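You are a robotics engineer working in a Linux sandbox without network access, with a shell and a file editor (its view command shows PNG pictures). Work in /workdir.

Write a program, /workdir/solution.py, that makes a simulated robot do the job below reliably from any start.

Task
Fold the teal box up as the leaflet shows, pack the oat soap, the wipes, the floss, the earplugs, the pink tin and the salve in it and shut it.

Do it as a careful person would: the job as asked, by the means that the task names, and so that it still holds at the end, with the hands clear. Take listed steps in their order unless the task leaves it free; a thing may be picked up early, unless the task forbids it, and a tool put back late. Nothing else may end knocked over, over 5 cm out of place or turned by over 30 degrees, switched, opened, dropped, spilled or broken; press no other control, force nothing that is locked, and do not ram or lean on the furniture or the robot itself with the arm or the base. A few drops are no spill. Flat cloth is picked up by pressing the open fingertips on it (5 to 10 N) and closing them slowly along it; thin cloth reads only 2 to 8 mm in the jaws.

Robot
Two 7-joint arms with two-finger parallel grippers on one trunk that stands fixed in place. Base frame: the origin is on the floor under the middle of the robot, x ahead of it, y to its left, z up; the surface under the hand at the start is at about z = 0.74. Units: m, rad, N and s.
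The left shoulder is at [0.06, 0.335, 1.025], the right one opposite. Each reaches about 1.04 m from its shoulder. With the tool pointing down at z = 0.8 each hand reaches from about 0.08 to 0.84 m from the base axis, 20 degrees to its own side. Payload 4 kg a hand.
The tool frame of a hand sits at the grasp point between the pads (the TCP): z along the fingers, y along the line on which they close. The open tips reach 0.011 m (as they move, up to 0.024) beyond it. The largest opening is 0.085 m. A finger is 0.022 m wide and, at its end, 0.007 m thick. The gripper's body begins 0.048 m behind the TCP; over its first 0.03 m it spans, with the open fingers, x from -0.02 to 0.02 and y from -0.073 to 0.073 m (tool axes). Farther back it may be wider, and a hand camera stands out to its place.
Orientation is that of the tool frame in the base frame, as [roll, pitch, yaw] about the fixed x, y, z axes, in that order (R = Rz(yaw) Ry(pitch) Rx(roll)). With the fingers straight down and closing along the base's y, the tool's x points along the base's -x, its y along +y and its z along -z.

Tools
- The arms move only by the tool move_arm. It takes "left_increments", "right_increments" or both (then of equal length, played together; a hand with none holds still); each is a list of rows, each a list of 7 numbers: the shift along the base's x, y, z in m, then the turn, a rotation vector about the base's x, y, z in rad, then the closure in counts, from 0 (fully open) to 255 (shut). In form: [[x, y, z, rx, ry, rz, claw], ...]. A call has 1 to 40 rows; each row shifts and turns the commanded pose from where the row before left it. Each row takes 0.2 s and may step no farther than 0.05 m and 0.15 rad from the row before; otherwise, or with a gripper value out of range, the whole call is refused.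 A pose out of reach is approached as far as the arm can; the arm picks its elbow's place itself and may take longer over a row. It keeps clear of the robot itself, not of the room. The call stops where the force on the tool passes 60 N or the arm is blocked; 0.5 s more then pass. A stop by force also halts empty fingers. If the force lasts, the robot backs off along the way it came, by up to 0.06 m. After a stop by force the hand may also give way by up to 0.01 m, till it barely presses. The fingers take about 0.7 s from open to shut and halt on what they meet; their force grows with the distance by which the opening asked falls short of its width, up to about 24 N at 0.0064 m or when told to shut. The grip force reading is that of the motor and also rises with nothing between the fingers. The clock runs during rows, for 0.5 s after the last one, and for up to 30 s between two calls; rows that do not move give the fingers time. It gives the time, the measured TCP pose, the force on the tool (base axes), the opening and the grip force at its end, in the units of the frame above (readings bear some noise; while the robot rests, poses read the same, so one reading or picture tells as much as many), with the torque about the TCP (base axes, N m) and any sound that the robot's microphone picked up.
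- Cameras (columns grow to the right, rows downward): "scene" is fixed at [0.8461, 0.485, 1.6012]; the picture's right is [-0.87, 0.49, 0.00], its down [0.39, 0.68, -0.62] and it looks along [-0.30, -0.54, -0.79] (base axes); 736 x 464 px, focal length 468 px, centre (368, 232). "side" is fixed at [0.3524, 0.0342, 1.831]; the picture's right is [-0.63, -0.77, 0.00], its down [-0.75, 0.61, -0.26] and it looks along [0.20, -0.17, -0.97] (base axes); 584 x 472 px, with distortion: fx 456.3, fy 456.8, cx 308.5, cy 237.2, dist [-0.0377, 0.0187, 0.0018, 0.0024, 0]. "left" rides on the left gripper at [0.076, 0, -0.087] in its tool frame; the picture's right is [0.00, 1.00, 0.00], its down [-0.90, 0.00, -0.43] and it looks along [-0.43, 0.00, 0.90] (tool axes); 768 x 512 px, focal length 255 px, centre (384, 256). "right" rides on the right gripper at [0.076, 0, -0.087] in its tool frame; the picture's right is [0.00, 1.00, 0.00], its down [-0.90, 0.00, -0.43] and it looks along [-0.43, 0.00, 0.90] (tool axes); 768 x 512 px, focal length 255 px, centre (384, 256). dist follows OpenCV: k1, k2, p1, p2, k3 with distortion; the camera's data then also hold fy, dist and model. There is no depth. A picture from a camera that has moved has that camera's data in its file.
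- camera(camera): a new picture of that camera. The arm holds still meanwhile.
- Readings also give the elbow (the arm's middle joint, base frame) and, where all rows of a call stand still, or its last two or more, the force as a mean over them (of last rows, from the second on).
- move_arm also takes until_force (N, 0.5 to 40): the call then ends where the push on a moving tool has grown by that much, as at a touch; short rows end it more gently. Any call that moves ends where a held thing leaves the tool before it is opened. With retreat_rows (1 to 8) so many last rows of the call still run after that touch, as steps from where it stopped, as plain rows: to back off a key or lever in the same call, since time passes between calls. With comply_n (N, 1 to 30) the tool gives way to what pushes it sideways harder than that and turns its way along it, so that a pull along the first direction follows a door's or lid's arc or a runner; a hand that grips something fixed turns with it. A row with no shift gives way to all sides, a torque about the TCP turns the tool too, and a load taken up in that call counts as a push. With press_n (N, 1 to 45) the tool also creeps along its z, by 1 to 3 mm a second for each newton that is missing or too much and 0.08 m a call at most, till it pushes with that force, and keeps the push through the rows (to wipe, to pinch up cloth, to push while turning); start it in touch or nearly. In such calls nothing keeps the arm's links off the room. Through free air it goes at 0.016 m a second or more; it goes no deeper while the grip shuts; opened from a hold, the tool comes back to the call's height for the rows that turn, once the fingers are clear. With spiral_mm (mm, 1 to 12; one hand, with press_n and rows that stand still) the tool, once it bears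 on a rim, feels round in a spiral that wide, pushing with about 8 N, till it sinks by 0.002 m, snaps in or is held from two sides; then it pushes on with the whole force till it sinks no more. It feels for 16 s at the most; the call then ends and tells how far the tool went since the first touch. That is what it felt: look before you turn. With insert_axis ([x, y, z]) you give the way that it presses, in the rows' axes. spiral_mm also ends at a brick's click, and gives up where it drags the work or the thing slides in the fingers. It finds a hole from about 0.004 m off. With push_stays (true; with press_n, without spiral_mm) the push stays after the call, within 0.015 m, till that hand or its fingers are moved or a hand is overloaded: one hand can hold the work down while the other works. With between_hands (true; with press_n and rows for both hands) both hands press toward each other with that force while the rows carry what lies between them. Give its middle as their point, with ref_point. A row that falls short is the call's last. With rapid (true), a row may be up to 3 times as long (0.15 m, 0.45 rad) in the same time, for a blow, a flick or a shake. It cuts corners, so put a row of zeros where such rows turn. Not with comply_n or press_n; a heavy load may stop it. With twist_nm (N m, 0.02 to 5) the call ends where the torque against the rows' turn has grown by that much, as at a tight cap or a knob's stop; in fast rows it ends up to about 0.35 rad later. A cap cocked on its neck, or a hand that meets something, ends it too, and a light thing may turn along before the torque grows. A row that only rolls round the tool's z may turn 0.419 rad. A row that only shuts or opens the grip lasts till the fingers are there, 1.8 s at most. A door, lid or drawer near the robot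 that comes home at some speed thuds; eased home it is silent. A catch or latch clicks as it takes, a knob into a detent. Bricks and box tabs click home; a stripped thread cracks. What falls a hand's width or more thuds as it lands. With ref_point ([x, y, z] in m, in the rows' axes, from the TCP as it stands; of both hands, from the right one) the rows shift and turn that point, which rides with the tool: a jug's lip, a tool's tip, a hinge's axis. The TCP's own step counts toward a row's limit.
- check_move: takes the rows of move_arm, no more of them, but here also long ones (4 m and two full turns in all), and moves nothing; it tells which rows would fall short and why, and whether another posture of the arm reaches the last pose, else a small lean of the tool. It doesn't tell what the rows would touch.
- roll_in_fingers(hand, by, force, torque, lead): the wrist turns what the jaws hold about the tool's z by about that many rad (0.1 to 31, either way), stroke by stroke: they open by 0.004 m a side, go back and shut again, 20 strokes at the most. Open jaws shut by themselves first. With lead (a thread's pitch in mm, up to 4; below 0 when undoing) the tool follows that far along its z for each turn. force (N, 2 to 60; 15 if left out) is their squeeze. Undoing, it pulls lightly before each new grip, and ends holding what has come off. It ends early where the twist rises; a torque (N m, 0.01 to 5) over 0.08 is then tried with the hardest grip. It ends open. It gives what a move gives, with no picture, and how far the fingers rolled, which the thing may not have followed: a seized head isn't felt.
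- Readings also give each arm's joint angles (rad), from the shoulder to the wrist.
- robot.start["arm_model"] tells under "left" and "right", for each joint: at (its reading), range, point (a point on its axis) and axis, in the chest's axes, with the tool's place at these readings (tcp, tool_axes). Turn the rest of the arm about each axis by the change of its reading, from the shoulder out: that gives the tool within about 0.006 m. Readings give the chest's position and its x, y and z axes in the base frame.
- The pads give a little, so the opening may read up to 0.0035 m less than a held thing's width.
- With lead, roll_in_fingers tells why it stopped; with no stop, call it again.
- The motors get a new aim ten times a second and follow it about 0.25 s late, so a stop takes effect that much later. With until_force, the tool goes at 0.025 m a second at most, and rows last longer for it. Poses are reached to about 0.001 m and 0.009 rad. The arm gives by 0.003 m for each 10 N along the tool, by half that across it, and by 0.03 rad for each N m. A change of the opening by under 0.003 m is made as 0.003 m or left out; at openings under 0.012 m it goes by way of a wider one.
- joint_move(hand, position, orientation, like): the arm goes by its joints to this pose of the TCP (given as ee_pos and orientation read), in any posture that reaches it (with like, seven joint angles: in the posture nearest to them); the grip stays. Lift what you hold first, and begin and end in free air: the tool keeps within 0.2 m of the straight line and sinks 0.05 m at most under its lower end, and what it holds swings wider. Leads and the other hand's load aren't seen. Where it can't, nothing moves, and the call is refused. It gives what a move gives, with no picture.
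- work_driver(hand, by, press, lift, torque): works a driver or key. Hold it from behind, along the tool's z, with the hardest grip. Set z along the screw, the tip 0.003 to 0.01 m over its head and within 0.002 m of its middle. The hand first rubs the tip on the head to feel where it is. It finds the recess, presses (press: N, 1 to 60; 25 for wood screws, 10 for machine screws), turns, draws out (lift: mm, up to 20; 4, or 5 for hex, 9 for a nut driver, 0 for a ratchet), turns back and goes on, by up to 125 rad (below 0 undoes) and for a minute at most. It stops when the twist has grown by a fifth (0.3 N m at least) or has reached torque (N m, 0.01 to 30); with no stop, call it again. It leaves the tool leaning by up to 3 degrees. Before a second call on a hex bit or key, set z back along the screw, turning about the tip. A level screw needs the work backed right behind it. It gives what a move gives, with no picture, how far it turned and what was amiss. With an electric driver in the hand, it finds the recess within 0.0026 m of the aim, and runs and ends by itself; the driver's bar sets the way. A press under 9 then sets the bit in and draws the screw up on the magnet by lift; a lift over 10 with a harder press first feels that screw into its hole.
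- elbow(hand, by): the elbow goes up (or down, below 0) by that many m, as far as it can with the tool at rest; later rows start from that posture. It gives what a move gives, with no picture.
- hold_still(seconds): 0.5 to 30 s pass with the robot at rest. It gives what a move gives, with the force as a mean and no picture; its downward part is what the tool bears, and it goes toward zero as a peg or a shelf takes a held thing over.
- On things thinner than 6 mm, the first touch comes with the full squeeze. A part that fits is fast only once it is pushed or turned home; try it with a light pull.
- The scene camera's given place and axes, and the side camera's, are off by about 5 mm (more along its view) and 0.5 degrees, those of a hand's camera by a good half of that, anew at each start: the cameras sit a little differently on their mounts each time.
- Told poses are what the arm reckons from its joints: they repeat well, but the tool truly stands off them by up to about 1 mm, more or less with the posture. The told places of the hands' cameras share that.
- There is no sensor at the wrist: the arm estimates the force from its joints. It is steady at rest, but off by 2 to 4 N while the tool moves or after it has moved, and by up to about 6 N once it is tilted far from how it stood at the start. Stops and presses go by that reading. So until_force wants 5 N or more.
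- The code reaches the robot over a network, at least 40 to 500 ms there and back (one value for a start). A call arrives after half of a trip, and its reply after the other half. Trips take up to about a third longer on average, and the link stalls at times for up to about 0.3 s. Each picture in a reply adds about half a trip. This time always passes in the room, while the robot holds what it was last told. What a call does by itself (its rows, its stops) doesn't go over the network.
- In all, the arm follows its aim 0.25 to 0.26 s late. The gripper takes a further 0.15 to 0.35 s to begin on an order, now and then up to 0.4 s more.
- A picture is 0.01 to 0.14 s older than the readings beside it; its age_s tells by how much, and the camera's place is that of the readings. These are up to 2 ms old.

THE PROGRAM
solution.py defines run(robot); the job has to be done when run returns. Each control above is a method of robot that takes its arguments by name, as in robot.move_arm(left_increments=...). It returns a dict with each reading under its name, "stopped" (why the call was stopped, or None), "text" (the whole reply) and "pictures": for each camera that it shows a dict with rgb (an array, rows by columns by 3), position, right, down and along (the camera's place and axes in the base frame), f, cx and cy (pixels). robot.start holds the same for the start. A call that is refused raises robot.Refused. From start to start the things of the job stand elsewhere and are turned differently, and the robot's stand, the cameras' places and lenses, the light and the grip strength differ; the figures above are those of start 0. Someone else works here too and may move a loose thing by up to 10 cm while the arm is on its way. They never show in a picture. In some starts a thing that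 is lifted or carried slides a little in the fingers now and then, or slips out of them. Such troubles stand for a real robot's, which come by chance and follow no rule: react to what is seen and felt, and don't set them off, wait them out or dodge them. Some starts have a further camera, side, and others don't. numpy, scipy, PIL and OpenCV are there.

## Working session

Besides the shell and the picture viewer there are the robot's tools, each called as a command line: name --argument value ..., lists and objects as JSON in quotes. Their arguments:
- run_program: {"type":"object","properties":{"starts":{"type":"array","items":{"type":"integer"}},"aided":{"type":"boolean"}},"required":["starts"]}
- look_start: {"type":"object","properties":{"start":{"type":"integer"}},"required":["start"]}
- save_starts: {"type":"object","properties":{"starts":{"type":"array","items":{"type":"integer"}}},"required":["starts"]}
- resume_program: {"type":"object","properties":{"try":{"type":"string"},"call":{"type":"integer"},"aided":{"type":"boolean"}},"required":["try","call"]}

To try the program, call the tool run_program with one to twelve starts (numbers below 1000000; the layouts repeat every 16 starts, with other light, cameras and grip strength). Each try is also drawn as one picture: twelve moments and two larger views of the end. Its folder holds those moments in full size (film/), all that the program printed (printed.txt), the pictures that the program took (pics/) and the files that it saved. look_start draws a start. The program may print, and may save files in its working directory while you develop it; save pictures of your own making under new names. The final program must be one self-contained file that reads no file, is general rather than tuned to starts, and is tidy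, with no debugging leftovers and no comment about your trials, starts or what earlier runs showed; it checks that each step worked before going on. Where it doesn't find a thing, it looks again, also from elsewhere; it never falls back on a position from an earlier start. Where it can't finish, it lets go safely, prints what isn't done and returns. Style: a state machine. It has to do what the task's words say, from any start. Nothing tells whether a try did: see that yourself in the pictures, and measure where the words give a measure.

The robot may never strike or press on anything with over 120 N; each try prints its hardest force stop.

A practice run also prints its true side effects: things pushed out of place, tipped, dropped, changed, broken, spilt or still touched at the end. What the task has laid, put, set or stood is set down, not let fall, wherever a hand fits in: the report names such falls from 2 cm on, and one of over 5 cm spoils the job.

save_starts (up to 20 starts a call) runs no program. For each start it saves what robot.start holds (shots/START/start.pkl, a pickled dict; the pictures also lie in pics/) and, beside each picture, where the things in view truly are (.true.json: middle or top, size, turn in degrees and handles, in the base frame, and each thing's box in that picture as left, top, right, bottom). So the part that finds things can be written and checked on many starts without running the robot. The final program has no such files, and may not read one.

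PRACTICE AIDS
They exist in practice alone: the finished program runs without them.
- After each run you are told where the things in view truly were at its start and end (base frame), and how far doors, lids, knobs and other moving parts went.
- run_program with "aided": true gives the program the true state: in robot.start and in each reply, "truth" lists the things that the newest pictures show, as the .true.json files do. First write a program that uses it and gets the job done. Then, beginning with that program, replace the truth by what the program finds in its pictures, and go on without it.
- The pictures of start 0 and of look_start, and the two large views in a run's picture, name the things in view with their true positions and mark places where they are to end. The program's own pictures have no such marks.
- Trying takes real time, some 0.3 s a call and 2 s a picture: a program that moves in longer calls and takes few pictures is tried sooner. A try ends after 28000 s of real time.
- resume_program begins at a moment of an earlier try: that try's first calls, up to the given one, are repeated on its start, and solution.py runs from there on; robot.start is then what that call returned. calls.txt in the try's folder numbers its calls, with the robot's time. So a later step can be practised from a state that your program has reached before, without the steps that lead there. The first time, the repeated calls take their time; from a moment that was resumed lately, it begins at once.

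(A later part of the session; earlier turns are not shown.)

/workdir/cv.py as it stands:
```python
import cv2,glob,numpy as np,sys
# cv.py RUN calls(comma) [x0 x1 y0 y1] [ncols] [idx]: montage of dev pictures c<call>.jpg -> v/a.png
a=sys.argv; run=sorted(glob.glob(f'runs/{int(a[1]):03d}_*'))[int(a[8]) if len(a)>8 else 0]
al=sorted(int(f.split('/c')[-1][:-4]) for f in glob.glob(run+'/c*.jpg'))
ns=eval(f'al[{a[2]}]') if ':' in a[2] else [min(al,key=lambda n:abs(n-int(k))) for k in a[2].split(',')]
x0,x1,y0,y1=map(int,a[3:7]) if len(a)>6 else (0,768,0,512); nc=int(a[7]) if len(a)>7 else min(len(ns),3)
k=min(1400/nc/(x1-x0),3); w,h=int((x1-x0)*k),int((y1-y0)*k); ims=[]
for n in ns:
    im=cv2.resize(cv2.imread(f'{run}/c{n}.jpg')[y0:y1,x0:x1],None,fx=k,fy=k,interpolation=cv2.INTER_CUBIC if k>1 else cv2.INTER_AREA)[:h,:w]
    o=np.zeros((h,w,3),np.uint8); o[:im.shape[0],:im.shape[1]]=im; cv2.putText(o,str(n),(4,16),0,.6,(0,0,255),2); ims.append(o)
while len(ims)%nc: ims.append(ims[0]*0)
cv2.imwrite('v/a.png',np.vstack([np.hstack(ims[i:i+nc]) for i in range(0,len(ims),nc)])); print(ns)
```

run_program --starts '[17,30,28,19,20,21]' --aided true

```text
start 17: the program ran to its end; ended at 610 s after 309 calls; force stops 0; side effects: none; picture: runs/047_start17/film.png
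truly, at the start (base frame, m): teal box middle [0.478, -0.006, 0.741], turned 22.0 degrees; oat soap middle [0.326, 0.403, 0.75], turned 115.0 degrees; teal box inside top [0.478, -0.005, 0.743], turned 22.0 degrees; wipes middle [0.525, 0.462, 0.749], turned 96.0 degrees; floss middle [0.493, 0.351, 0.748], turned -109.0 degrees; earplugs middle [0.527, -0.398, 0.75], turned -104.0 degrees; pink tin middle [0.572, -0.275, 0.749], turned -78.0 degrees; salve middle [0.38, -0.274, 0.749], turned 119.0 degrees; teal box inner wall middle [0.539, -0.157, 0.741], turned to -0.0 degrees (shut 90.0, open 0.0); teal box wall top middle [0.528, -0.13, 0.741], turned to -0.0 degrees (shut 90.0, open 0.0); teal box front wall middle [0.517, -0.102, 0.741], turned to -0.0 degrees (shut 90.0, open 0.0); teal box left front ear middle [0.407, -0.145, 0.741], turned to -0.0 degrees (shut 90.0, open 0.0); teal box right lid wing middle [0.501, 0.224, 0.741], turned to 0.0 degrees (shut 90.0, open 0.0); teal box right front ear middle [0.626, -0.057, 0.741], turned to -0.0 degrees (shut 90.0, open 0.0); teal box lid middle [0.403, 0.18, 0.741], turned to 0.0 degrees (shut 90.0, open 0.0); teal box lid flap middle [0.368, 0.267, 0.741], turned to 0.0 degrees (shut 90.0, open 0.0)
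truly, at the end (base frame, m): teal box middle [0.504, -0.074, 0.741], turned 2.0 degrees; oat soap middle [0.463, -0.101, 0.753], turned -176.0 degrees; teal box inside top [0.504, -0.072, 0.743], turned 2.0 degrees; wipes middle [0.504, -0.04, 0.752], turned -178.0 degrees; floss middle [0.449, -0.048, 0.751], turned -178.0 degrees; pink tin middle [0.557, -0.036, 0.752], turned -80.0 degrees; salve middle [0.561, -0.091, 0.752], turned 119.0 degrees; teal box wall top middle [0.507, -0.147, 0.794], turned to 91.2 degrees (shut 90.0, open 0.0); teal box front wall middle [0.507, -0.151, 0.768], turned to 89.5 degrees (shut 90.0, open 0.0); teal box left front ear middle [0.445, -0.15, 0.768], turned to 89.6 degrees (shut 90.0, open 0.0); teal box inner wall middle [0.507, -0.144, 0.768], turned to 88.3 degrees (shut 90.0, open 0.0); teal box lid flap middle [0.506, -0.139, 0.77], turned to 86.0 degrees (shut 90.0, open 0.0); teal box right front ear middle [0.568, -0.145, 0.767], turned to 89.6 degrees (shut 90.0, open 0.0); teal box back wall middle [0.501, 0.004, 0.768], turned to 87.7 degrees (shut 90.0, open 0.0); teal box left back ear middle [0.439, -0.003, 0.768], turned to 89.5 degrees (shut 90.0, open 0.0); teal box lid middle [0.503, -0.067, 0.793], turned to 93.4 degrees (shut 90.0, open 0.0)
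truly, parts that move: teal box inner wall turns from 90 (shut) to 0 (open) degrees: -0 at the start, -0 to 139.2 on the way, 88.3 at the end; teal box wall top turns from 90 (shut) to 0 (open) degrees: -0 at the start, -0.2 to 93.2 on the way, 91.2 at the end; teal box front wall turns from 90 (shut) to 0 (open) degrees: -0 at the start, -0.1 to 90.7 on the way, 89.5 at the end; teal box left front ear turns from 90 (shut) to 0 (open) degrees: -0 at the start, -31.4 to 169.9 on the way, 89.6 at the end; teal box right lid wing turns from 90 (shut) to 0 (open) degrees: 0 at the start, 0 to 172 on the way, 89.4 at the end; teal box right front ear turns from 90 (shut) to 0 (open) degrees: -0 at the start, -28.1 to 171.5 on the way, 89.6 at the end; teal box lid turns from 90 (shut) to 0 (open) degrees: 0 at the start, -0.2 to 93.4 on the way, 93.4 at the end; teal box lid flap turns from 90 (shut) to 0 (open) degrees: 0 at the start, 0 to 103 on the way, 86 at the end

start 30: the program ran to its end; ended at 665 s after 330 calls; force stops 0; side effects: none; picture: runs/047_start30/film.png
truly, at the start (base frame, m): teal box middle [0.466, -0.009, 0.741], turned -150.0 degrees; oat soap middle [0.635, 0.354, 0.75], turned -51.0 degrees; teal box inside top [0.467, -0.01, 0.743], turned -150.0 degrees; wipes middle [0.465, 0.308, 0.749], turned 16.0 degrees; floss middle [0.611, 0.17, 0.748], turned 116.0 degrees; earplugs middle [0.475, -0.46, 0.75], turned -105.0 degrees; pink tin middle [0.416, -0.532, 0.749], turned -180.0 degrees; salve middle [0.59, -0.418, 0.749], turned -117.0 degrees; teal box left front ear middle [0.517, 0.139, 0.741], turned to -0.0 degrees (shut 90.0, open 0.0); teal box wall top middle [0.399, 0.106, 0.741], turned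 to -0.0 degrees (shut 90.0, open 0.0); teal box inner wall middle [0.385, 0.131, 0.741], turned to -0.0 degrees (shut 90.0, open 0.0); teal box front wall middle [0.414, 0.08, 0.741], turned to -0.0 degrees (shut 90.0, open 0.0); teal box left side middle [0.569, 0.05, 0.741], turned to 0.0 degrees (shut 90.0, open 0.0); teal box right lid wing middle [0.477, -0.24, 0.741], turned to 0.0 degrees (shut 90.0, open 0.0); teal box lid flap middle [0.615, -0.264, 0.741], turned to 0.0 degrees (shut 90.0, open 0.0); teal box lid middle [0.568, -0.183, 0.741], turned to 0.0 degrees (shut 90.0, open 0.0)
truly, at the end (base frame, m): teal box middle [0.517, 0.087, 0.741], turned -179.0 degrees; oat soap middle [0.471, 0.111, 0.753], turned -1.0 degrees; teal box inside top [0.517, 0.085, 0.743], turned -179.0 degrees; wipes middle [0.518, 0.053, 0.752], turned 0.0 degrees; floss middle [0.466, 0.057, 0.751], turned -179.0 degrees; earplugs middle [0.53, 0.106, 0.753], turned -179.0 degrees; pink tin middle [0.572, 0.05, 0.752], turned 180.0 degrees; salve middle [0.573, 0.107, 0.752], turned -117.0 degrees; teal box wall top middle [0.516, 0.16, 0.795], turned to 89.5 degrees (shut 90.0, open 0.0); teal box right front ear middle [0.454, 0.16, 0.768], turned to 89.6 degrees (shut 90.0, open 0.0); teal box front wall middle [0.516, 0.164, 0.768], turned to 89.5 degrees (shut 90.0, open 0.0); teal box inner wall middle [0.516, 0.157, 0.768], turned to 89.9 degrees (shut 90.0, open 0.0); teal box lid flap middle [0.516, 0.152, 0.77], turned to 86.3 degrees (shut 90.0, open 0.0); teal box left front ear middle [0.578, 0.161, 0.768], turned to 89.6 degrees (shut 90.0, open 0.0); teal box back wall middle [0.518, 0.009, 0.768], turned to 87.7 degrees (shut 90.0, open 0.0); teal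 box right back ear middle [0.455, 0.013, 0.768], turned to 89.5 degrees (shut 90.0, open 0.0)
truly, parts that move: teal box left front ear turns from 90 (shut) to 0 (open) degrees: -0 at the start, -29.3 to 171.8 on the way, 89.6 at the end; teal box wall top turns from 90 (shut) to 0 (open) degrees: -0 at the start, -0.2 to 92 on the way, 89.5 at the end; teal box inner wall turns from 90 (shut) to 0 (open) degrees: -0 at the start, -0 to 139.7 on the way, 89.9 at the end; teal box front wall turns from 90 (shut) to 0 (open) degrees: -0 at the start, -0.1 to 90.7 on the way, 89.5 at the end; teal box left side turns from 90 (shut) to 0 (open) degrees: 0 at the start, 0 to 148.5 on the way, 89.3 at the end; teal box right lid wing turns from 90 (shut) to 0 (open) degrees: 0 at the start, 0 to 172 on the way, 89 at the end; teal box lid flap turns from 90 (shut) to 0 (open) degrees: 0 at the start, 0 to 102.4 on the way, 86.3 at the end; teal box lid turns from 90 (shut) to 0 (open) degrees: 0 at the start, -0.1 to 93.3 on the way, 93.3 at the end

start 28: the program ran to its end; ended at 877 s after 392 calls; force stops 0; side effects: none; picture: runs/047_start28/film.png
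truly, at the start (base frame, m): teal box middle [0.643, -0.008, 0.741], turned 173.0 degrees; oat soap middle [0.465, 0.29, 0.75], turned 62.0 degrees; teal box inside top [0.643, -0.01, 0.743], turned 173.0 degrees; wipes middle [0.645, 0.392, 0.749], turned -54.0 degrees; floss middle [0.507, 0.183, 0.748], turned 122.0 degrees; earplugs middle [0.546, -0.378, 0.75], turned 7.0 degrees; pink tin middle [0.828, -0.143, 0.749], turned 23.0 degrees; salve middle [0.651, -0.381, 0.749], turned -78.0 degrees; teal box right lid wing middle [0.511, -0.197, 0.741], turned to 0.0 degrees (shut 90.0, open 0.0); teal box lid flap middle [0.606, -0.3, 0.741], turned to 0.0 degrees (shut 90.0, open 0.0); teal box right front ear middle [0.539, 0.109, 0.741], turned to -0.0 degrees (shut 90.0, open 0.0); teal box lid middle [0.618, -0.208, 0.741], turned to 0.0 degrees (shut 90.0, open 0.0); teal box right back ear middle [0.513, -0.095, 0.741], turned to 0.0 degrees (shut 90.0, open 0.0); teal box right side middle [0.526, 0.007, 0.741], turned to 0.0 degrees (shut 90.0, open 0.0); teal box back wall middle [0.63, -0.11, 0.741], turned to -0.0 degrees (shut 90.0, open 0.0); teal box wall top middle [0.66, 0.124, 0.741], turned to -0.0 degrees (shut 90.0, open 0.0)
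truly, at the end (base frame, m): teal box middle [0.566, 0.082, 0.741], turned 178.0 degrees; oat soap middle [0.522, 0.109, 0.753], turned -4.0 degrees; teal box inside top [0.566, 0.08, 0.743], turned 178.0 degrees; wipes middle [0.566, 0.048, 0.752], turned -2.0 degrees; floss middle [0.511, 0.056, 0.751], turned 178.0 degrees; earplugs middle [0.58, 0.102, 0.753], turned -2.0 degrees; pink tin middle [0.621, 0.046, 0.752], turned 26.0 degrees; salve middle [0.627, 0.102, 0.752], turned -78.0 degrees; teal box wall top middle [0.569, 0.156, 0.794], turned to 91.0 degrees (shut 90.0, open 0.0); teal box front wall middle [0.569, 0.159, 0.768], turned to 89.5 degrees (shut 90.0, open 0.0); teal box right front ear middle [0.507, 0.158, 0.767], turned to 89.6 degrees (shut 90.0, open 0.0); teal box inner wall middle [0.569, 0.152, 0.768], turned to 88.3 degrees (shut 90.0, open 0.0); teal box lid flap middle [0.569, 0.147, 0.77], turned to 86.3 degrees (shut 90.0, open 0.0); teal box left front ear middle [0.63, 0.153, 0.767], turned to 89.6 degrees (shut 90.0, open 0.0); teal box back wall middle [0.563, 0.005, 0.768], turned to 87.7 degrees (shut 90.0, open 0.0); teal box right back ear middle [0.502, 0.011, 0.767], turned to 89.5 degrees (shut 90.0, open 0.0)
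truly, parts that move: teal box right lid wing turns from 90 (shut) to 0 (open) degrees: 0 at the start, 0 to 172 on the way, 89.9 at the end; teal box lid flap turns from 90 (shut) to 0 (open) degrees: 0 at the start, 0 to 104.6 on the way, 86.3 at the end; teal box right front ear turns from 90 (shut) to 0 (open) degrees: -0 at the start, -31.1 to 172 on the way, 89.6 at the end; teal box lid turns from 90 (shut) to 0 (open) degrees: 0 at the start, -0.3 to 93.4 on the way, 93.4 at the end; teal box right back ear turns from 90 (shut) to 0 (open) degrees: 0 at the start, -31.1 to 172 on the way, 89.5 at the end; teal box right side turns from 90 (shut) to 0 (open) degrees: 0 at the start, 0 to 149 on the way, 91.1 at the end; teal box back wall turns from 90 (shut) to 0 (open) degrees: -0 at the start, -0.1 to 90.5 on the way, 87.7 at the end; teal box wall top turns from 90 (shut) to 0 (open) degrees: -0 at the start, -0.2 to 93.6 on the way, 91 at the end

start 19: the program ran to its end; ended at 740 s after 373 calls; force stops 0; side effects: none; picture: runs/047_start19/film.png
truly, at the start (base frame, m): teal box middle [0.599, 0.134, 0.741], turned -172.0 degrees; oat soap middle [0.43, 0.325, 0.75], turned 9.0 degrees; teal box inside top [0.599, 0.132, 0.743], turned -172.0 degrees; wipes middle [0.717, 0.384, 0.749], turned -82.0 degrees; floss middle [0.644, 0.492, 0.748], turned -78.0 degrees; earplugs middle [0.655, -0.25, 0.75], turned 0.0 degrees; pink tin middle [0.545, -0.394, 0.749], turned -15.0 degrees; salve middle [0.544, -0.284, 0.749], turned -142.0 degrees; teal box inner wall middle [0.578, 0.295, 0.741], turned to -0.0 degrees (shut 90.0, open 0.0); teal box wall top middle [0.581, 0.266, 0.741], turned to -0.0 degrees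 (shut 90.0, open 0.0); teal box front wall middle [0.585, 0.236, 0.741], turned to -0.0 degrees (shut 90.0, open 0.0); teal box right front ear middle [0.469, 0.22, 0.741], turned to -0.0 degrees (shut 90.0, open 0.0); teal box left front ear middle [0.703, 0.251, 0.741], turned to -0.0 degrees (shut 90.0, open 0.0); teal box right lid wing middle [0.52, -0.083, 0.741], turned to 0.0 degrees (shut 90.0, open 0.0); teal box right side middle [0.482, 0.118, 0.741], turned to -0.0 degrees (shut 90.0, open 0.0); teal box lid flap middle [0.639, -0.158, 0.741], turned to 0.0 degrees (shut 90.0, open 0.0)
truly, at the end (base frame, m): teal box middle [0.518, 0.084, 0.741], turned 179.0 degrees; oat soap middle [0.475, 0.11, 0.753], turned -3.0 degrees; teal box inside top [0.518, 0.082, 0.743], turned 179.0 degrees; wipes middle [0.517, 0.051, 0.752], turned -2.0 degrees; floss middle [0.462, 0.057, 0.751], turned -1.0 degrees; earplugs middle [0.532, 0.105, 0.753], turned -1.0 degrees; pink tin middle [0.573, 0.047, 0.752], turned -13.0 degrees; salve middle [0.577, 0.104, 0.752], turned -142.0 degrees; teal box wall top middle [0.519, 0.158, 0.794], turned to 91.3 degrees (shut 90.0, open 0.0); teal box front wall middle [0.519, 0.161, 0.768], turned to 89.5 degrees (shut 90.0, open 0.0); teal box right front ear middle [0.457, 0.158, 0.768], turned to 89.6 degrees (shut 90.0, open 0.0); teal box inner wall middle [0.519, 0.154, 0.768], turned to 88.1 degrees (shut 90.0, open 0.0); teal box lid flap middle [0.519, 0.149, 0.77], turned to 86.1 degrees (shut 90.0, open 0.0); teal box left front ear middle [0.581, 0.157, 0.768], turned to 89.6 degrees (shut 90.0, open 0.0); teal box back wall middle [0.517, 0.006, 0.768], turned to 87.7 degrees (shut 90.0, open 0.0); teal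 box right back ear middle [0.455, 0.011, 0.768], turned to 89.5 degrees (shut 90.0, open 0.0)
truly, parts that move: teal box inner wall turns from 90 (shut) to 0 (open) degrees: -0 at the start, -0 to 140.2 on the way, 88.1 at the end; teal box wall top turns from 90 (shut) to 0 (open) degrees: -0 at the start, -0.2 to 94 on the way, 91.3 at the end; teal box front wall turns from 90 (shut) to 0 (open) degrees: -0 at the start, -0.1 to 90.7 on the way, 89.5 at the end; teal box right front ear turns from 90 (shut) to 0 (open) degrees: -0 at the start, -30.9 to 170.7 on the way, 89.6 at the end; teal box left front ear turns from 90 (shut) to 0 (open) degrees: -0 at the start, -28.7 to 170.8 on the way, 89.6 at the end; teal box right lid wing turns from 90 (shut) to 0 (open) degrees: 0 at the start, 0 to 172 on the way, 88.7 at the end; teal box right side turns from 90 (shut) to 0 (open) degrees: -0 at the start, -0 to 148.9 on the way, 90.6 at the end; teal box lid flap turns from 90 (shut) to 0 (open) degrees: 0 at the start, 0 to 102.6 on the way, 86.1 at the end

start 20: the program ran to its end; ended at 664 s after 313 calls; force stops 0; side effects: none; picture: runs/047_start20/film.png
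truly, at the start (base frame, m): teal box middle [0.537, 0.04, 0.741], turned 20.0 degrees; oat soap middle [0.544, 0.443, 0.75], turned -64.0 degrees; teal box inside top [0.537, 0.042, 0.743], turned 20.0 degrees; wipes middle [0.634, 0.332, 0.749], turned 6.0 degrees; floss middle [0.732, 0.109, 0.748], turned 58.0 degrees; earplugs middle [0.685, -0.294, 0.75], turned -141.0 degrees; pink tin middle [0.567, -0.281, 0.749], turned -2.0 degrees; salve middle [0.485, -0.297, 0.749], turned -134.0 degrees; teal box lid middle [0.468, 0.229, 0.741], turned to -0.0 degrees (shut 90.0, open 0.0); teal box left front ear middle [0.462, -0.097, 0.741], turned to -0.0 degrees (shut 90.0, open 0.0); teal box inner wall middle [0.593, -0.112, 0.741], turned to -0.0 degrees (shut 90.0, open 0.0); teal box back wall middle [0.502, 0.137, 0.741], turned to -0.0 degrees (shut 90.0, open 0.0); teal box wall top middle [0.583, -0.085, 0.741], turned to -0.0 degrees (shut 90.0, open 0.0); teal box right lid wing middle [0.567, 0.269, 0.741], turned to 0.0 degrees (shut 90.0, open 0.0); teal box front wall middle [0.573, -0.057, 0.741], turned to -0.0 degrees (shut 90.0, open 0.0); teal box right back ear middle [0.613, 0.177, 0.741], turned to 0.0 degrees (shut 90.0, open 0.0)
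truly, at the end (base frame, m): teal box middle [0.525, -0.071, 0.741], turned 3.0 degrees; oat soap middle [0.485, -0.096, 0.753], turned 4.0 degrees; teal box inside top [0.525, -0.069, 0.743], turned 3.0 degrees; wipes middle [0.524, -0.039, 0.752], turned 4.0 degrees; floss middle [0.468, -0.043, 0.751], turned 3.0 degrees; earplugs middle [0.538, -0.091, 0.753], turned -177.0 degrees; pink tin middle [0.577, -0.033, 0.752], turned -4.0 degrees; salve middle [0.584, -0.089, 0.752], turned -134.0 degrees; teal box wall top middle [0.529, -0.144, 0.794], turned to 90.8 degrees (shut 90.0, open 0.0); teal box front wall middle [0.529, -0.148, 0.768], turned to 89.5 degrees (shut 90.0, open 0.0); teal box left front ear middle [0.467, -0.148, 0.767], turned to 89.6 degrees (shut 90.0, open 0.0); teal box inner wall middle [0.529, -0.14, 0.768], turned to 88.5 degrees (shut 90.0, open 0.0); teal box lid flap middle [0.529, -0.136, 0.77], turned to 86.3 degrees (shut 90.0, open 0.0); teal box right front ear middle [0.591, -0.141, 0.767], turned to 89.6 degrees (shut 90.0, open 0.0); teal box back wall middle [0.52, 0.007, 0.768], turned to 87.7 degrees (shut 90.0, open 0.0); teal box left back ear middle [0.459, -0.001, 0.767], turned to 89.5 degrees (shut 90.0, open 0.0)
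truly, parts that move: teal box lid turns from 90 (shut) to 0 (open) degrees: -0 at the start, -0.1 to 93.4 on the way, 93.4 at the end; teal box left front ear turns from 90 (shut) to 0 (open) degrees: -0 at the start, -32.6 to 170.7 on the way, 89.6 at the end; teal box inner wall turns from 90 (shut) to 0 (open) degrees: -0 at the start, -0 to 139.8 on the way, 88.5 at the end; teal box back wall turns from 90 (shut) to 0 (open) degrees: -0 at the start, -0.1 to 90.5 on the way, 87.7 at the end; teal box wall top turns from 90 (shut) to 0 (open) degrees: -0 at the start, -0.1 to 93.3 on the way, 90.8 at the end; teal box right lid wing turns from 90 (shut) to 0 (open) degrees: 0 at the start, 0 to 172 on the way, 89.4 at the end; teal box front wall turns from 90 (shut) to 0 (open) degrees: -0 at the start, -0.1 to 90.6 on the way, 89.5 at the end; teal box right back ear turns from 90 (shut) to 0 (open) degrees: 0 at the start, -29.1 to 172 on the way, 89.5 at the end

start 21: the program ran to its end; ended at 99 s after 76 calls; force stops 0; side effects: none; picture: runs/047_start21/film.png
truly, at the start (base frame, m): teal box middle [0.551, 0.186, 0.741], turned -165.0 degrees; oat soap middle [0.438, 0.423, 0.75], turned 141.0 degrees; teal box inside top [0.552, 0.184, 0.743], turned -165.0 degrees; wipes middle [0.747, 0.287, 0.749], turned -126.0 degrees; floss middle [0.602, 0.544, 0.748], turned 107.0 degrees; earplugs middle [0.473, -0.194, 0.75], turned 179.0 degrees; pink tin middle [0.718, -0.153, 0.749], turned 168.0 degrees; salve middle [0.591, -0.409, 0.749], turned 70.0 degrees; teal box right lid wing middle [0.499, -0.039, 0.741], turned to 0.0 degrees (shut 90.0, open 0.0); teal box right back ear middle [0.463, 0.057, 0.741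], turned to 0.0 degrees (shut 90.0, open 0.0); teal box inner wall middle [0.511, 0.343, 0.741], turned to -0.0 degrees (shut 90.0, open 0.0); teal box wall top middle [0.518, 0.315, 0.741], turned to -0.0 degrees (shut 90.0, open 0.0); teal box front wall middle [0.525, 0.286, 0.741], turned to -0.0 degrees (shut 90.0, open 0.0); teal box right front ear middle [0.411, 0.256, 0.741], turned to -0.0 degrees (shut 90.0, open 0.0); teal box left front ear middle [0.64, 0.315, 0.741], turned to -0.0 degrees (shut 90.0, open 0.0); teal box right side middle [0.437, 0.156, 0.741], turned to -0.0 degrees (shut 90.0, open 0.0)
truly, at the end (base frame, m): teal box middle [0.551, 0.186, 0.741], turned -165.0 degrees; oat soap middle [0.438, 0.423, 0.75], turned 141.0 degrees; teal box inside top [0.552, 0.184, 0.743], turned -165.0 degrees; wipes middle [0.747, 0.287, 0.749], turned -126.0 degrees; floss middle [0.602, 0.544, 0.748], turned 107.0 degrees; earplugs middle [0.412, -0.193, 0.75], turned 179.0 degrees; pink tin middle [0.718, -0.153, 0.749], turned 168.0 degrees; salve middle [0.591, -0.409, 0.749], turned 70.0 degrees; teal box inner wall middle [0.511, 0.343, 0.741], turned to -0.0 degrees (shut 90.0, open 0.0); teal box wall top middle [0.518, 0.315, 0.741], turned to -0.0 degrees (shut 90.0, open 0.0); teal box front wall middle [0.525, 0.286, 0.741], turned to -0.0 degrees (shut 90.0, open 0.0); teal box right front ear middle [0.411, 0.256, 0.741], turned to -0.0 degrees (shut 90.0, open 0.0); teal box right lid wing middle [0.499, -0.039, 0.741], turned to 0.0 degrees (shut 90.0, open 0.0); teal box left front ear middle [0.64, 0.315, 0.741], turned to -0.0 degrees (shut 90.0, open 0.0); teal box right side middle [0.437, 0.156, 0.741], turned to -0.0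 degrees (shut 90.0, open 0.0); teal box lid flap middle [0.625, -0.099, 0.741], turned to 0.0 degrees (shut 90.0, open 0.0)
truly, parts that move: teal box right lid wing turns from 90 (shut) to 0 (open) degrees: 0 at the start, 0 to 0 on the way, 0 at the end; teal box right back ear turns from 90 (shut) to 0 (open) degrees: 0 at the start, 0 to 0 on the way, 0 at the end; teal box inner wall turns from 90 (shut) to 0 (open) degrees: -0 at the start, -0 to -0 on the way, -0 at the end; teal box wall top turns from 90 (shut) to 0 (open) degrees: -0 at the start, -0 to -0 on the way, -0 at the end; teal box front wall turns from 90 (shut) to 0 (open) degrees: -0 at the start, -0 to -0 on the way, -0 at the end; teal box right front ear turns from 90 (shut) to 0 (open) degrees: -0 at the start, -0 to -0 on the way, -0 at the end; teal box left front ear turns from 90 (shut) to 0 (open) degrees: -0 at the start, -0 to -0 on the way, -0 at the end; teal box right side turns from 90 (shut) to 0 (open) degrees: -0 at the start, -0 to -0 on the way, -0 at the end
```

```bash
cd /workdir && ./sm 047; ./ll 047 > /tmp/l; awk '/047_start21/,/047_start28/' /tmp/l | cut -c1-170 | head -60
```

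```text
#### runs/047_start17
  front_wall@116  >> 164 left hand out of reach, : row 5 (row 5: the arm would meet the other arm; short by 0.025 m and 0.0 rad)
  shut@288 The box is folded, packed and shut.
   END 309 610 (504,-074) 2 bw=88 fw=90 iw=88 lbe=90 lfe=90 l=93 lf=86 rfe=90 wt=91
#### runs/047_start19
  sides@71 ! a flap does not stay up
  shut@352 The box is folded, packed and shut.
   END 373 739 (518,084) 179 bw=88 fw=90 iw=88 lfe=90 lf=86 rbe=90 rfe=90 wt=91
#### runs/047_start20
  front_wall@126  >> 168 left hand out of reach, : row 4 (row 4: the arm would meet the other arm; short by 0.011 m and 0.0 rad)
  shut@292 The box is folded, packed and shut.
   END 313 663 (525,-071) 3 bw=88 fw=90 iw=88 lbe=90 lfe=90 lf=86 rfe=90 wt=91
#### runs/047_start21
  make_room@8 ! the earplugs is not in the jaws
  make_room@25 ! the earplugs is not in the jaws
  make_room@37 ! the earplugs does not lie still
  make_room@56 ! the earplugs does not lie still
  make_room@56 Not done: move the things that are in the way, and what comes after that.
   END 76 99 (551,186) -165 
#### runs/047_start28
  sides@74 ! a flap does not stay up
  pack@260  >> 269 stopped in row 9 (left hand): the held thing left the tool; the commanded pose is now the measured one
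  pack@260 ! a hand did not get where it was sent: stopped in row 9 (left hand): the held thing left the tool; the commanded pose is now the measured one
  pack@341  >> 354 right hand out of reach, : row 5 (row 5: joint 4 at its end ; short by 0.022 m and 0.0 rad)
  pack@356  >> 366 stopped in row 2 (right hand): the force on the tool changed by as much as was asked; the commanded pose now lies on the row's line, as far al
  pack@356  >> 369 right hand out of reach, : row 5 (row 5: joint 4 at its end ; short by 0.013 m and 0.0 rad)
  shut@371 The box is folded, packed and shut.
   END 392 875 (566,082) 178 bw=88 fw=90 iw=88 lfe=90 lf=86 rbe=90 rfe=90 wt=91
#### runs/047_start30
  shut@309 The box is folded, packed and shut.
   END 330 664 (517,087) -179 bw=88 fw=90 iw=90 lfe=90 lf=86 rbe=90 rfe=90 wt=90
#### runs/047_start21
== get_ready call 0 t 0 (551,186) -165 
== survey call 2 t 16 (551,186) -165 
 # fit 4 [0.5491 0.1849 194.7518] 1.0 err [2.1 0.6] -0.2
 # fit 4 [0.5508 0.1885 194.6143] 1.0 err [-0.4 -2.4] -0.4 [-2. -1.7 0.5 -0.3 -3.1 1.] [2.1 0.3 -2.4 1. -5. -0.]
== make_room call 8 t 18 (551,186) -165 
 # see earplugs [0.472 -0.194 0.75] 0 0.02 sc 1.42 err [-1. 0. 0.] tilt 0
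 12 pick:8 r e[0 1 0] F[-3 2 -1] g85 (551,186) -165 
 # see earplugs [0.434 -0.195 0.75] 0 0.02 sc 0.83 err [22. -1. 0.] tilt 0
 # see earplugs [0.418 -0.197 0.756] 0 0.032 sc 1.15 err [6. -3. 6.] tilt 0
 17 pick:8 r e[0 0 0] F[-2 2 0] g85 (551,186) -165 
 # see earplugs [0.421 -0.198 0.756] 0 0.032 sc 1.32 err [9. -4. 6.] tilt 0
 19 pick:14 r e[0 0 0] F[-2 1 0] g44 (551,186) -165 
 20 pick:15 r e[0 0 0] F[-3 2 -1] g44 (551,186) -165 
 21 pick:16 r e[0 -1 1] F[-1 1 1] g0 (551,186) -165 
While about to move the things that are in the way: the earplugs is not in the jaws
== make_room call 25 t 46 (551,186) -165 
 # see earplugs [0.414 -0.196 0.756] 0 0.032 sc 1.38 err [2. -3. 6.] tilt 0
 29 pick:8 r e[-1 0 -1] F[0 1 1] g85 (551,186) -165 
 # see earplugs [0.42 -0.197 0.756] 0 0.032 sc 1.32 err [8. -4. 6.] tilt 0
 31 pick:14 r e[0 0 0] F[0 0 -1] g44 (551,186) -165 
 32 pick:15 r e[0 -1 0] F[-2 1 1] g44 (551,186) -165 
 33 pick:16 r e[0 0 0] F[-1 0 0] g0 (551,186) -165 
While about to move the things that are in the way: the earplugs is not in the jaws
== make_room call 37 t 60 (551,186) -165 
 # see earplugs [0.413 -0.196 0.756] 0 0.032 sc 1.40 err [1. -3. 6.] tilt 0
 41 pick:8 r e[0 0 0] F[-2 2 -1] g85 (551,186) -165 
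 # see earplugs [0.42 -0.197 0.756] 0 0.032 sc 1.32 err [8. -4. 6.] tilt 0
 # see earplugs [0.413 -0.197 0.756] 0 0.032 sc 1.38 err [1. -4. 6.] tilt 0
 46 pick:8 r e[0 1 0] F[0 2 0] g85 (551,186) -165 
 # see earplugs [0.421 -0.197 0.756] 0 0.032 sc 1.32 err [9. -4. 6.] tilt 0
 # see earplugs [0.413 -0.197 0.756] 0 0.032 sc 1.39 err [1. -4. 6.] tilt 0
 51 pick:8 r e[-1 0 0] F[0 1 2] g85 (551,186) -165 
 # see earplugs [0.421 -0.197 0.756] 0 0.032 sc 1.32 err [9. -4. 6.] tilt 0
While about to move the things that are in the way: the earplugs does not lie still
== make_room call 56 t 79 (551,186) -165 
 # see earplugs [0.413 -0.196 0.756] 0 0.032 sc 1.38 err [1. -3. 6.] tilt 0
 60 pick:8 r e[0 0 -1] F[-1 2 -1] g85 (551,186) -165 
 # see earplugs [0.42 -0.197 0.756] 0 0.032 sc 1.32 err [8. -4. 6.] tilt 0
 # see earplugs [0.412 -0.196 0.756] 0 0.032 sc 1.40 err [0. -3. 6.] tilt 0
 65 pick:8 r e[0 0 0] F[0 2 -2] g85 (551,186) -165 
 # see earplugs [0.42 -0.197 0.756] 0 0.032 sc 1.33 err [8. -4. 6.] tilt 0
 # see earplugs [0.413 -0.197 0.756] 0 0.032 sc 1.40 err [1. -4. 6.] tilt 0
 70 pick:8 r e[0 0 0] F[-2 2 -1] g85 (551,186) -165 
 # see earplugs [0.421 -0.197 0.756] 0 0.032 sc 1.32 err [9. -4. 6.] tilt 0
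While about to move the things that are in the way: the earplugs does not lie still
Not done: move the things that are in the way, and what comes after that.
END 76 99 (551,186) -165 
 oat soap [48. -258.] 0.75 0
 wipes [-215. -47.] 0.749 0
 floss [-142. -333.] 0.748 0
 earplugs [232. 330.] 0.75 0
 pink tin [-74. 371.] 0.749 0
 salve [115. 585.] 0.749 0
#### runs/047_start28
```

```bash
cd /workdir; python3 cv.py 47 11,13,16,18,28,30 200 570 0 330 3 3
```

```text
[11, 13, 16, 18, 28, 30]
```

View /workdir/v/a.png

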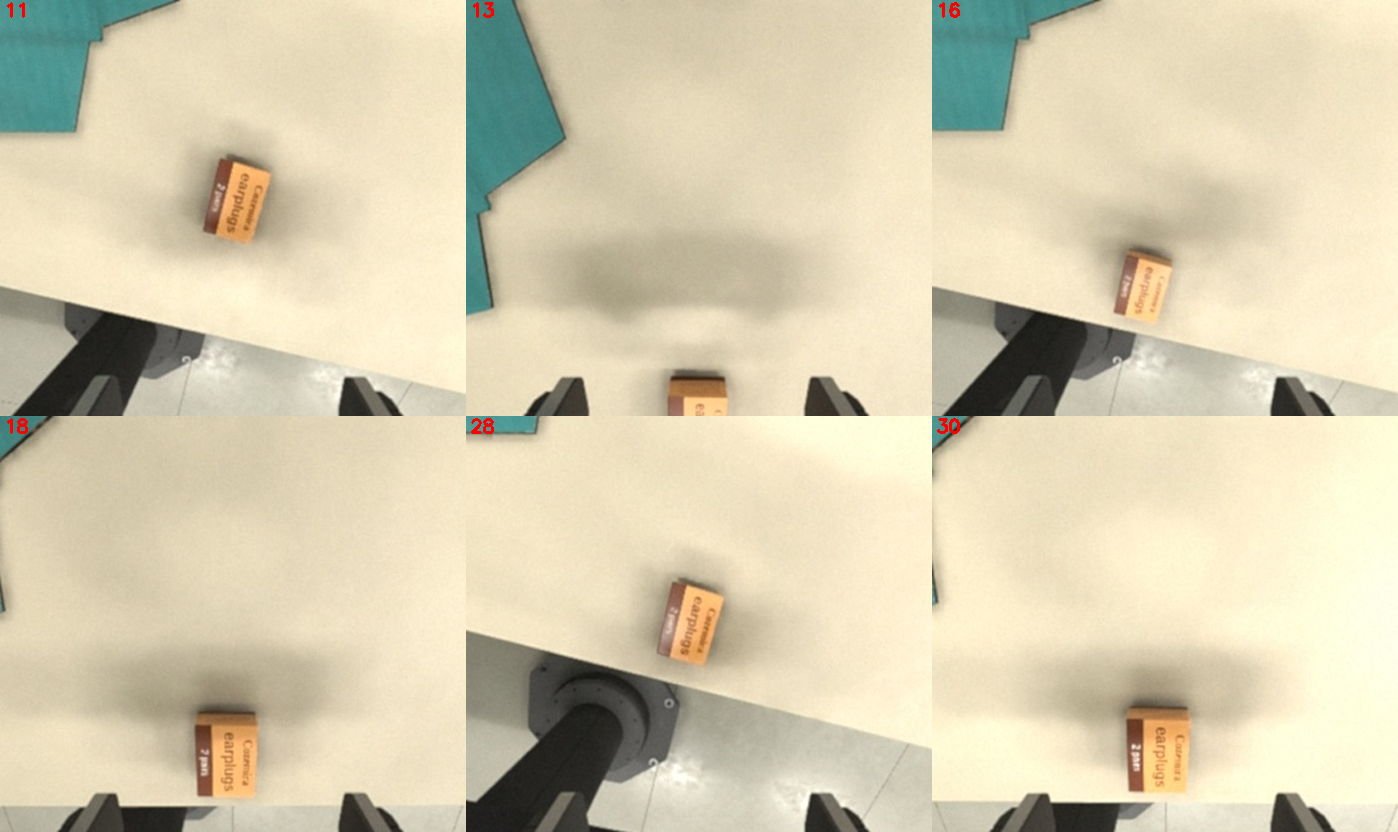

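```bash
cd /workdir && awk '/047_start28/,/047_start30/' /tmp/l | awk '/== pack call 260/,/== pack call 29/' | cut -c1-150 | sed 's/ bw=.*//' | head -40;  awk '/047_start28/,/047_start30/' /tmp/l | awk '/== pack call 341/,/== shut/' | cut -c1-150 | sed 's/ bw=.*//; s/ fw=.*//' | grep -v '# fit'; awk '/047_start28/,/047_start30/' /tmp/l | awk '/== sides call 74/,/== ears/' | cut -c1-150 | grep -v 'raise_flap:\(8\|17\)\|fold_over:\(6\|9\)'
```

```text
== pack call 260 t 583 (567,078) 178 llw=90 lf=53 rbe=90 rfe=90 rlw=90 rs=91 wt=92
 # see oat soap [0.4941 0.4088 0.75] 63 0.02 sc 1.02 err [0. 1. 0.] tilt 0
 264 pick:8 l e[0 0 0] F[0 1 0] g85 (567,078) 178
 # see oat soap [0.4941 0.4078 0.75] 63 0.02 sc 0.71 err [0. -0. 0.] tilt 0
 266 pick:14 l e[0 0 0] F[0 0 0] g60 (567,078) 178
 267 pick:15 l e[0 0 0] F[0 -1 0] g60 (567,078) 178
 268 pick:16 l e[0 0 0] F[0 -1 0] g36 (567,078) 178
 >> 269 move_arm stopped in row 9 (left hand): the held thing left the tool; the commanded pose is now the measured one
 269 carry:3 l e[0 0 0] F[1 -1 -1] g11 (567,078) 178 fw=90 iw=87 llw=90 lf=53 rfe=90 rlw=90 wt=92
While about to pack the things: a hand did not get where it was sent: stopped in row 9 (left hand): the held thing left the tool; the commanded pose i
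== pack call 273 t 606 (567,078) 178
 # see oat soap [0.5 0.3543 0.75] 54 0.02 sc 1.00 err [0. -1. 0.] tilt 0
 277 pick:8 l e[0 -1 1] F[0 1 0] g85 (567,078) 178 fw=90 iw=87 llw=90 lf=53 rfe=90 rlw=90 wt=92
 # see oat soap [0.5 0.3543 0.75] 51 0.02 sc 0.71 err [0. -1. 0.] tilt 0
 279 pick:14 l e[0 0 0] F[0 0 0] g60 (567,078) 178 fw=90 iw=87 llw=90 lf=53 rfe=90 rlw=90 wt=92
 280 pick:15 l e[1 0 0] F[0 0 1] g60 (567,078) 178 fw=90 iw=87 llw=90 lf=53 rfe=90 rlw=90 wt=92
 281 pick:16 l e[1 0 0] F[0 0 -2] g36 (567,078) 178 fw=90 iw=87 llw=90 lf=53 rfe=90 rlw=90 wt=92
 282 carry:3 l e[1 0 0] F[0 0 0] g36 (567,078) 178 fw=90 iw=87 lfe=90 lf=53 rbe=90 rfe=90 rs=91 wt=92
 284 set_down:8 l e[1 -1 0] F[0 1 0] g44 (567,078) 178
 285 set_down:10 l e[1 -1 0] F[0 0 -1] g44 (567,078) 178 fw=90 iw=87 lfe=90 lf=53 rbe=90 rfe=90 rs=91 wt=92
 286 locate_walls:4 l e[1 0 1] F[0 0 -1] g85 (567,078) 178 llw=90 lf=53 rbe=90 rfe=90 rlw=90 rs=91 wt=92
 # fit 1 z [0.5669 0.0785 177.9184] 1.0 err [0.1 -0.5] -0.1
 # see oat soap [0.5207 0.1011 0.753] 177 0.02 sc 0.97 err [-1. 0. 0.] tilt 0
== pack call 287 t 635 (567,078) 178 llw=90 lf=53 rbe=90 rfe=90 rlw=90 rs=91 wt=92
 # see wipes [0.644 0.392 0.749] 126 0.018 sc 1.49 err [-1. 0. 0.] tilt 0
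 291 pick:8 l e[0 0 -1] F[0 0 -1] g85 (567,078) 178 fw=90 iw=87 lfe=90 llw=90 lf=53 rlw=90 wt=92
 # see wipes [0.644 0.392 0.749] 126 0.018 sc 1.38 err [-1. 0. 0.] tilt 0
 293 pick:14 l e[0 0 0] F[1 0 -1] g62 (567,078) 178 fw=90 iw=87 lfe=90 llw=90 lf=53 rlw=90 wt=92
 294 pick:15 l e[1 0 0] F[0 0 0] g62 (567,078) 178 fw=90 iw=87 lfe=90 llw=90 lf=53 rlw=90 wt=92
 295 pick:16 l e[0 0 0] F[0 -1 -1] g37 (567,078) 178 fw=90 iw=87 lfe=90 llw=90 lf=53 rlw=90 wt=92
 296 carry:3 l e[0 0 0] F[0 -1 0] g37 (567,078) 178
 298 set_down:8 l e[0 1 0] F[0 -1 -1] g46 (567,078) 178
 299 set_down:10 l e[0 0 0] F[1 0 -2] g45 (567,078) 178
 300 locate_walls:4 l e[0 0 0] F[0 0 0] g85 (567,078) 178 llw=90 lf=53 rbe=90 rfe=90 rlw=90 rs=91 wt=92
 # fit 1 z [0.5668 0.0787 177.8922] 1.0 err [0.3 -0.7] -0.1
 # see oat soap [0.5216 0.1024 0.753] 0 0.02 sc 0.97 err [-1. 1. 0.] tilt 0
 # see wipes [0.5667 0.0498 0.752] 177 0.018 sc 1.48 err [-0. 2. 0.] tilt 0
== pack call 301 t 667 (567,078) 178 llw=90 lf=53 rbe=90 rfe=90 rlw=90 rs=91 wt=92
 # see floss [0.6937 0.3049 0.7485] 123 0.017 sc 1.44 err [-0. -0. 1.] tilt 0
 305 pick:8 l e[0 0 -1] F[-1 0 0] g85 (567,078) 178 fw=90 iw=87 lfe=90 llw=90 lf=53 rlw=90 wt=92
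== pack call 341 t 756 (567,078) 178
 # see pink tin [0.6966 -0.2886 0.749] 0 0.018 sc 1.50 err [-0. 1. 0.] tilt 0
 345 pick:8 r e[0 0 0] F[0 -1 1] g85 (567,078) 178
 # see pink tin [0.6976 -0.2886 0.749] 0 0.018 sc 1.37 err [1. 1. 0.] tilt 0
 347 pick:14 r e[0 0 -1] F[1 0 -2] g66 (567,078) 178
 348 pick:15 r e[0 0 -1] F[1 -1 -1] g66 (567,078) 178
 349 pick:16 r e[0 0 1] F[3 0 1] g42 (567,078) 178
 350 carry:3 r e[-1 -1 -1] F[1 1 1] g42 (567,078) 178
 352 set_down:8 r e[0 -1 -1] F[1 1 -2] g49 (567,078) 178
 353 set_down:10 r e[-1 -1 -1] F[1 -1 -1] g50 (567,078) 178
 >> 354 move_arm right hand out of reach, approached as far as the arm can: row 5 (row 5: joint 4 at its end (1 is at the shoulder); short by 0.022 m 
 355 locate_walls:4 r e[1 0 -1] F[-1 0 -1] g85 (567,078) 178
 # see oat soap [0.5215 0.1081 0.753] 177 0.02 sc 0.97 err [-2. 3. 0.] tilt 0
 # see wipes [0.5666 0.0465 0.752] 177 0.018 sc 1.50 err [-0. 3. 0.] tilt 0
 # see floss [0.5106 0.0535 0.7515] 177 0.017 sc 1.04 err [-0. 1. 1.] tilt 0
 # see earplugs [0.5804 0.099 0.753] 0 0.02 sc 1.47 err [0. 1. 0.] tilt 0
 # see pink tin [0.6216 0.0515 0.752] 0 0.018 sc 1.50 err [-0. 2. 0.] tilt 0
== pack call 356 t 787 (567,078) 178
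 # see salve [0.651 -0.38 0.749] 0 0.018 sc 1.50 err [0. 1. 0.] tilt 0
 360 pick:8 r e[0 0 0] F[-1 -1 1] g85 (567,078) 178
 # see salve [0.65 -0.38 0.749] 0 0.018 sc 1.33 err [-1. 1. 0.] tilt 0
 362 pick:14 r e[0 0 0] F[1 0 -1] g58 (567,078) 178
 363 pick:15 r e[0 0 0] F[1 0 1] g58 (567,078) 178
 364 pick:16 r e[0 0 0] F[0 1 -1] g34 (567,078) 178
 365 carry:3 r e[-1 0 0] F[1 0 1] g34 (567,078) 178
 >> 366 move_arm stopped in row 2 (right hand): the force on the tool changed by as much as was asked; the commanded pose now lies on the row's line, 
 367 set_down:8 r e[0 0 0] F[1 0 2] g42 (567,078) 178
 368 set_down:10 r e[0 1 0] F[0 0 0] g42 (567,078) 178
 >> 369 move_arm right hand out of reach, approached as far as the arm can: row 5 (row 5: joint 4 at its end (1 is at the shoulder); short by 0.013 m 
 370 locate_walls:4 r e[1 0 1] F[0 -1 1] g85 (567,078) 178
 # see oat soap [0.5223 0.1073 0.753] 177 0.02 sc 0.98 err [-1. 2. 0.] tilt 0
 # see wipes [0.5664 0.0456 0.752] 177 0.018 sc 1.50 err [-1. 2. 0.] tilt 0
 # see floss [0.5094 0.0526 0.7515] 177 0.017 sc 0.99 err [-2. 1. 1.] tilt 0
 # see earplugs [0.5802 0.0992 0.753] 177 0.02 sc 1.47 err [0. 1. 0.] tilt 0
 # see pink tin [0.6213 0.0436 0.752] 0 0.018 sc 1.50 err [0. 2. 0.] tilt 0
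 # see salve [0.6282 0.0995 0.752] 0 0.018 sc 1.50 err [0. 1. 0.] tilt 0
== pack call 371 t 822 (567,078) 178
== shut call 371 t 822 (567,078) 178
== sides call 74 t 138 (565,077) 180 
 # fit 2 [0.5652 0.0787 179.6011] 1.0 err [-0.1 -1.7] -0.4
 78 hold:3 r e[0 1 1] F[1 1 2] g0 (565,077) 180 
 79 hold:4 r e[2 0 -2] F[-2 -1 35] g0 (565,077) 180 
 # fit 1 [0.5654 0.077 179.6402] 0.54 err [-0.4 0.] -0.4
 # covered 0.14 0.0 0.88 
 # covered -0.14 0.0 0.89 
 82 raise_flap:12 l e[-9 0 -1] F[0 1 0] g0 r e[1 1 -2] F[-9 0 36] g0 (567,077) 179 
 85 raise_flap:12 l e[-10 0 -2] F[1 0 -1] g0 r e[1 1 -2] F[-9 1 36] g0 (567,077) 179 
 88 raise_flap:12 l e[-11 0 -3] F[-1 0 0] g0 r e[0 2 -2] F[-11 0 35] g0 (569,076) 178 
 91 fold_over:7 l e[-2 -2 -10] F[0 0 0] g0 (569,076) 178 
 94 raise_flap:12 l e[-1 -2 -1] F[-16 -2 6] g0 r e[2 2 -2] F[9 3 34] g0 (566,075) 179 ls=39
 95 raise_flap:15 l e[0 -3 1] F[-10 -4 12] g0 (566,075) 179 ls=66
 98 fold_over:7 l e[-1 0 4] F[-12 -1 25] g0 (566,075) 179 lbe=-31 lfe=-31 ls=149
 # covered 0.14 0.0 0.81 
 # covered -0.14 0.0 0.0 
 103 raise_flap:12 l e[-9 0 -1] F[1 0 0] g0 r e[1 2 -2] F[-6 3 34] g0 (568,075) 178 lbe=-30 ls=81
 106 raise_flap:12 l e[-11 0 -2] F[1 0 -1] g0 r e[1 2 -2] F[-7 3 35] g0 (568,075) 178 lbe=-30 ls=81
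 109 raise_flap:12 l e[-12 0 -2] F[0 0 -1] g0 r e[2 2 -2] F[-9 2 34] g0 (568,075) 178 lbe=-30 ls=81
 112 fold_over:7 l e[-2 -1 -9] F[0 2 0] g0 (568,075) 178 lbe=-30 ls=81
 # covered 0.14 0.0 0.48 
 # covered -0.14 0.0 0.0 
 117 raise_flap:12 l e[-9 0 -2] F[1 0 0] g0 r e[2 2 -2] F[-7 1 34] g0 (568,075) 178 lbe=-30 ls=81
 120 raise_flap:12 l e[-10 0 -2] F[1 1 0] g0 r e[2 2 -2] F[-8 2 35] g0 (568,075) 178 lbe=-30 ls=81
 123 raise_flap:12 l e[-11 0 -3] F[0 1 -1] g0 r e[2 2 -2] F[-9 1 35] g0 (568,075) 178 lbe=-30 ls=81
 126 fold_over:7 l e[-2 -2 -11] F[-1 0 0] g0 (568,075) 178 lbe=-30 ls=81
While about to fold the sides up: a flap does not stay up
== sides call 133 t 275 (568,076) 178 lbe=-30 ls=81
 # fit 2 [0.5678 0.0771 178.3414] 1.0 err [0.2 -1.1] 0.3
 137 hold:3 r e[1 -1 0] F[0 -1 2] g0 (568,076) 178 lbe=-30 lfe=-30 ls=81
 138 hold:4 r e[1 1 -2] F[-2 -1 32] g0 (568,076) 178 lbe=-30 lfe=-30 ls=81
 # fit 1 [0.568 0.075 178.3795] 0.55 err [-0. 1.] 0.4
 # covered 0.14 0.0 0.79 
 # covered -0.14 0.0 0.0 
 141 raise_flap:12 l e[-8 0 -1] F[1 1 -1] g0 r e[2 1 -2] F[-8 0 35] g0 (568,076) 178 lbe=-30 ls=81
 144 raise_flap:12 l e[0 0 -1] F[18 0 8] g0 r e[1 1 -2] F[-10 -1 33] g0 (568,075) 178 lbe=-30 ls=81 rs=38
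 145 raise_flap:15 l e[-2 -1 -5] F[5 0 2] g0 (568,075) 178 lbe=-30 ls=81 rs=67
 148 fold_over:7 l e[1 0 3] F[13 -1 25] g0 (568,075) 178 lbe=-30 ls=81 rbe=-31 rfe=-31 rs=149
 # covered 0.14 0.0 0.0 
 # covered -0.14 0.0 0.0 
== ears call 151 t 311 (568,075) 178 lbe=-30 ls=81 rbe=-26 rfe=-26 rs=80
```

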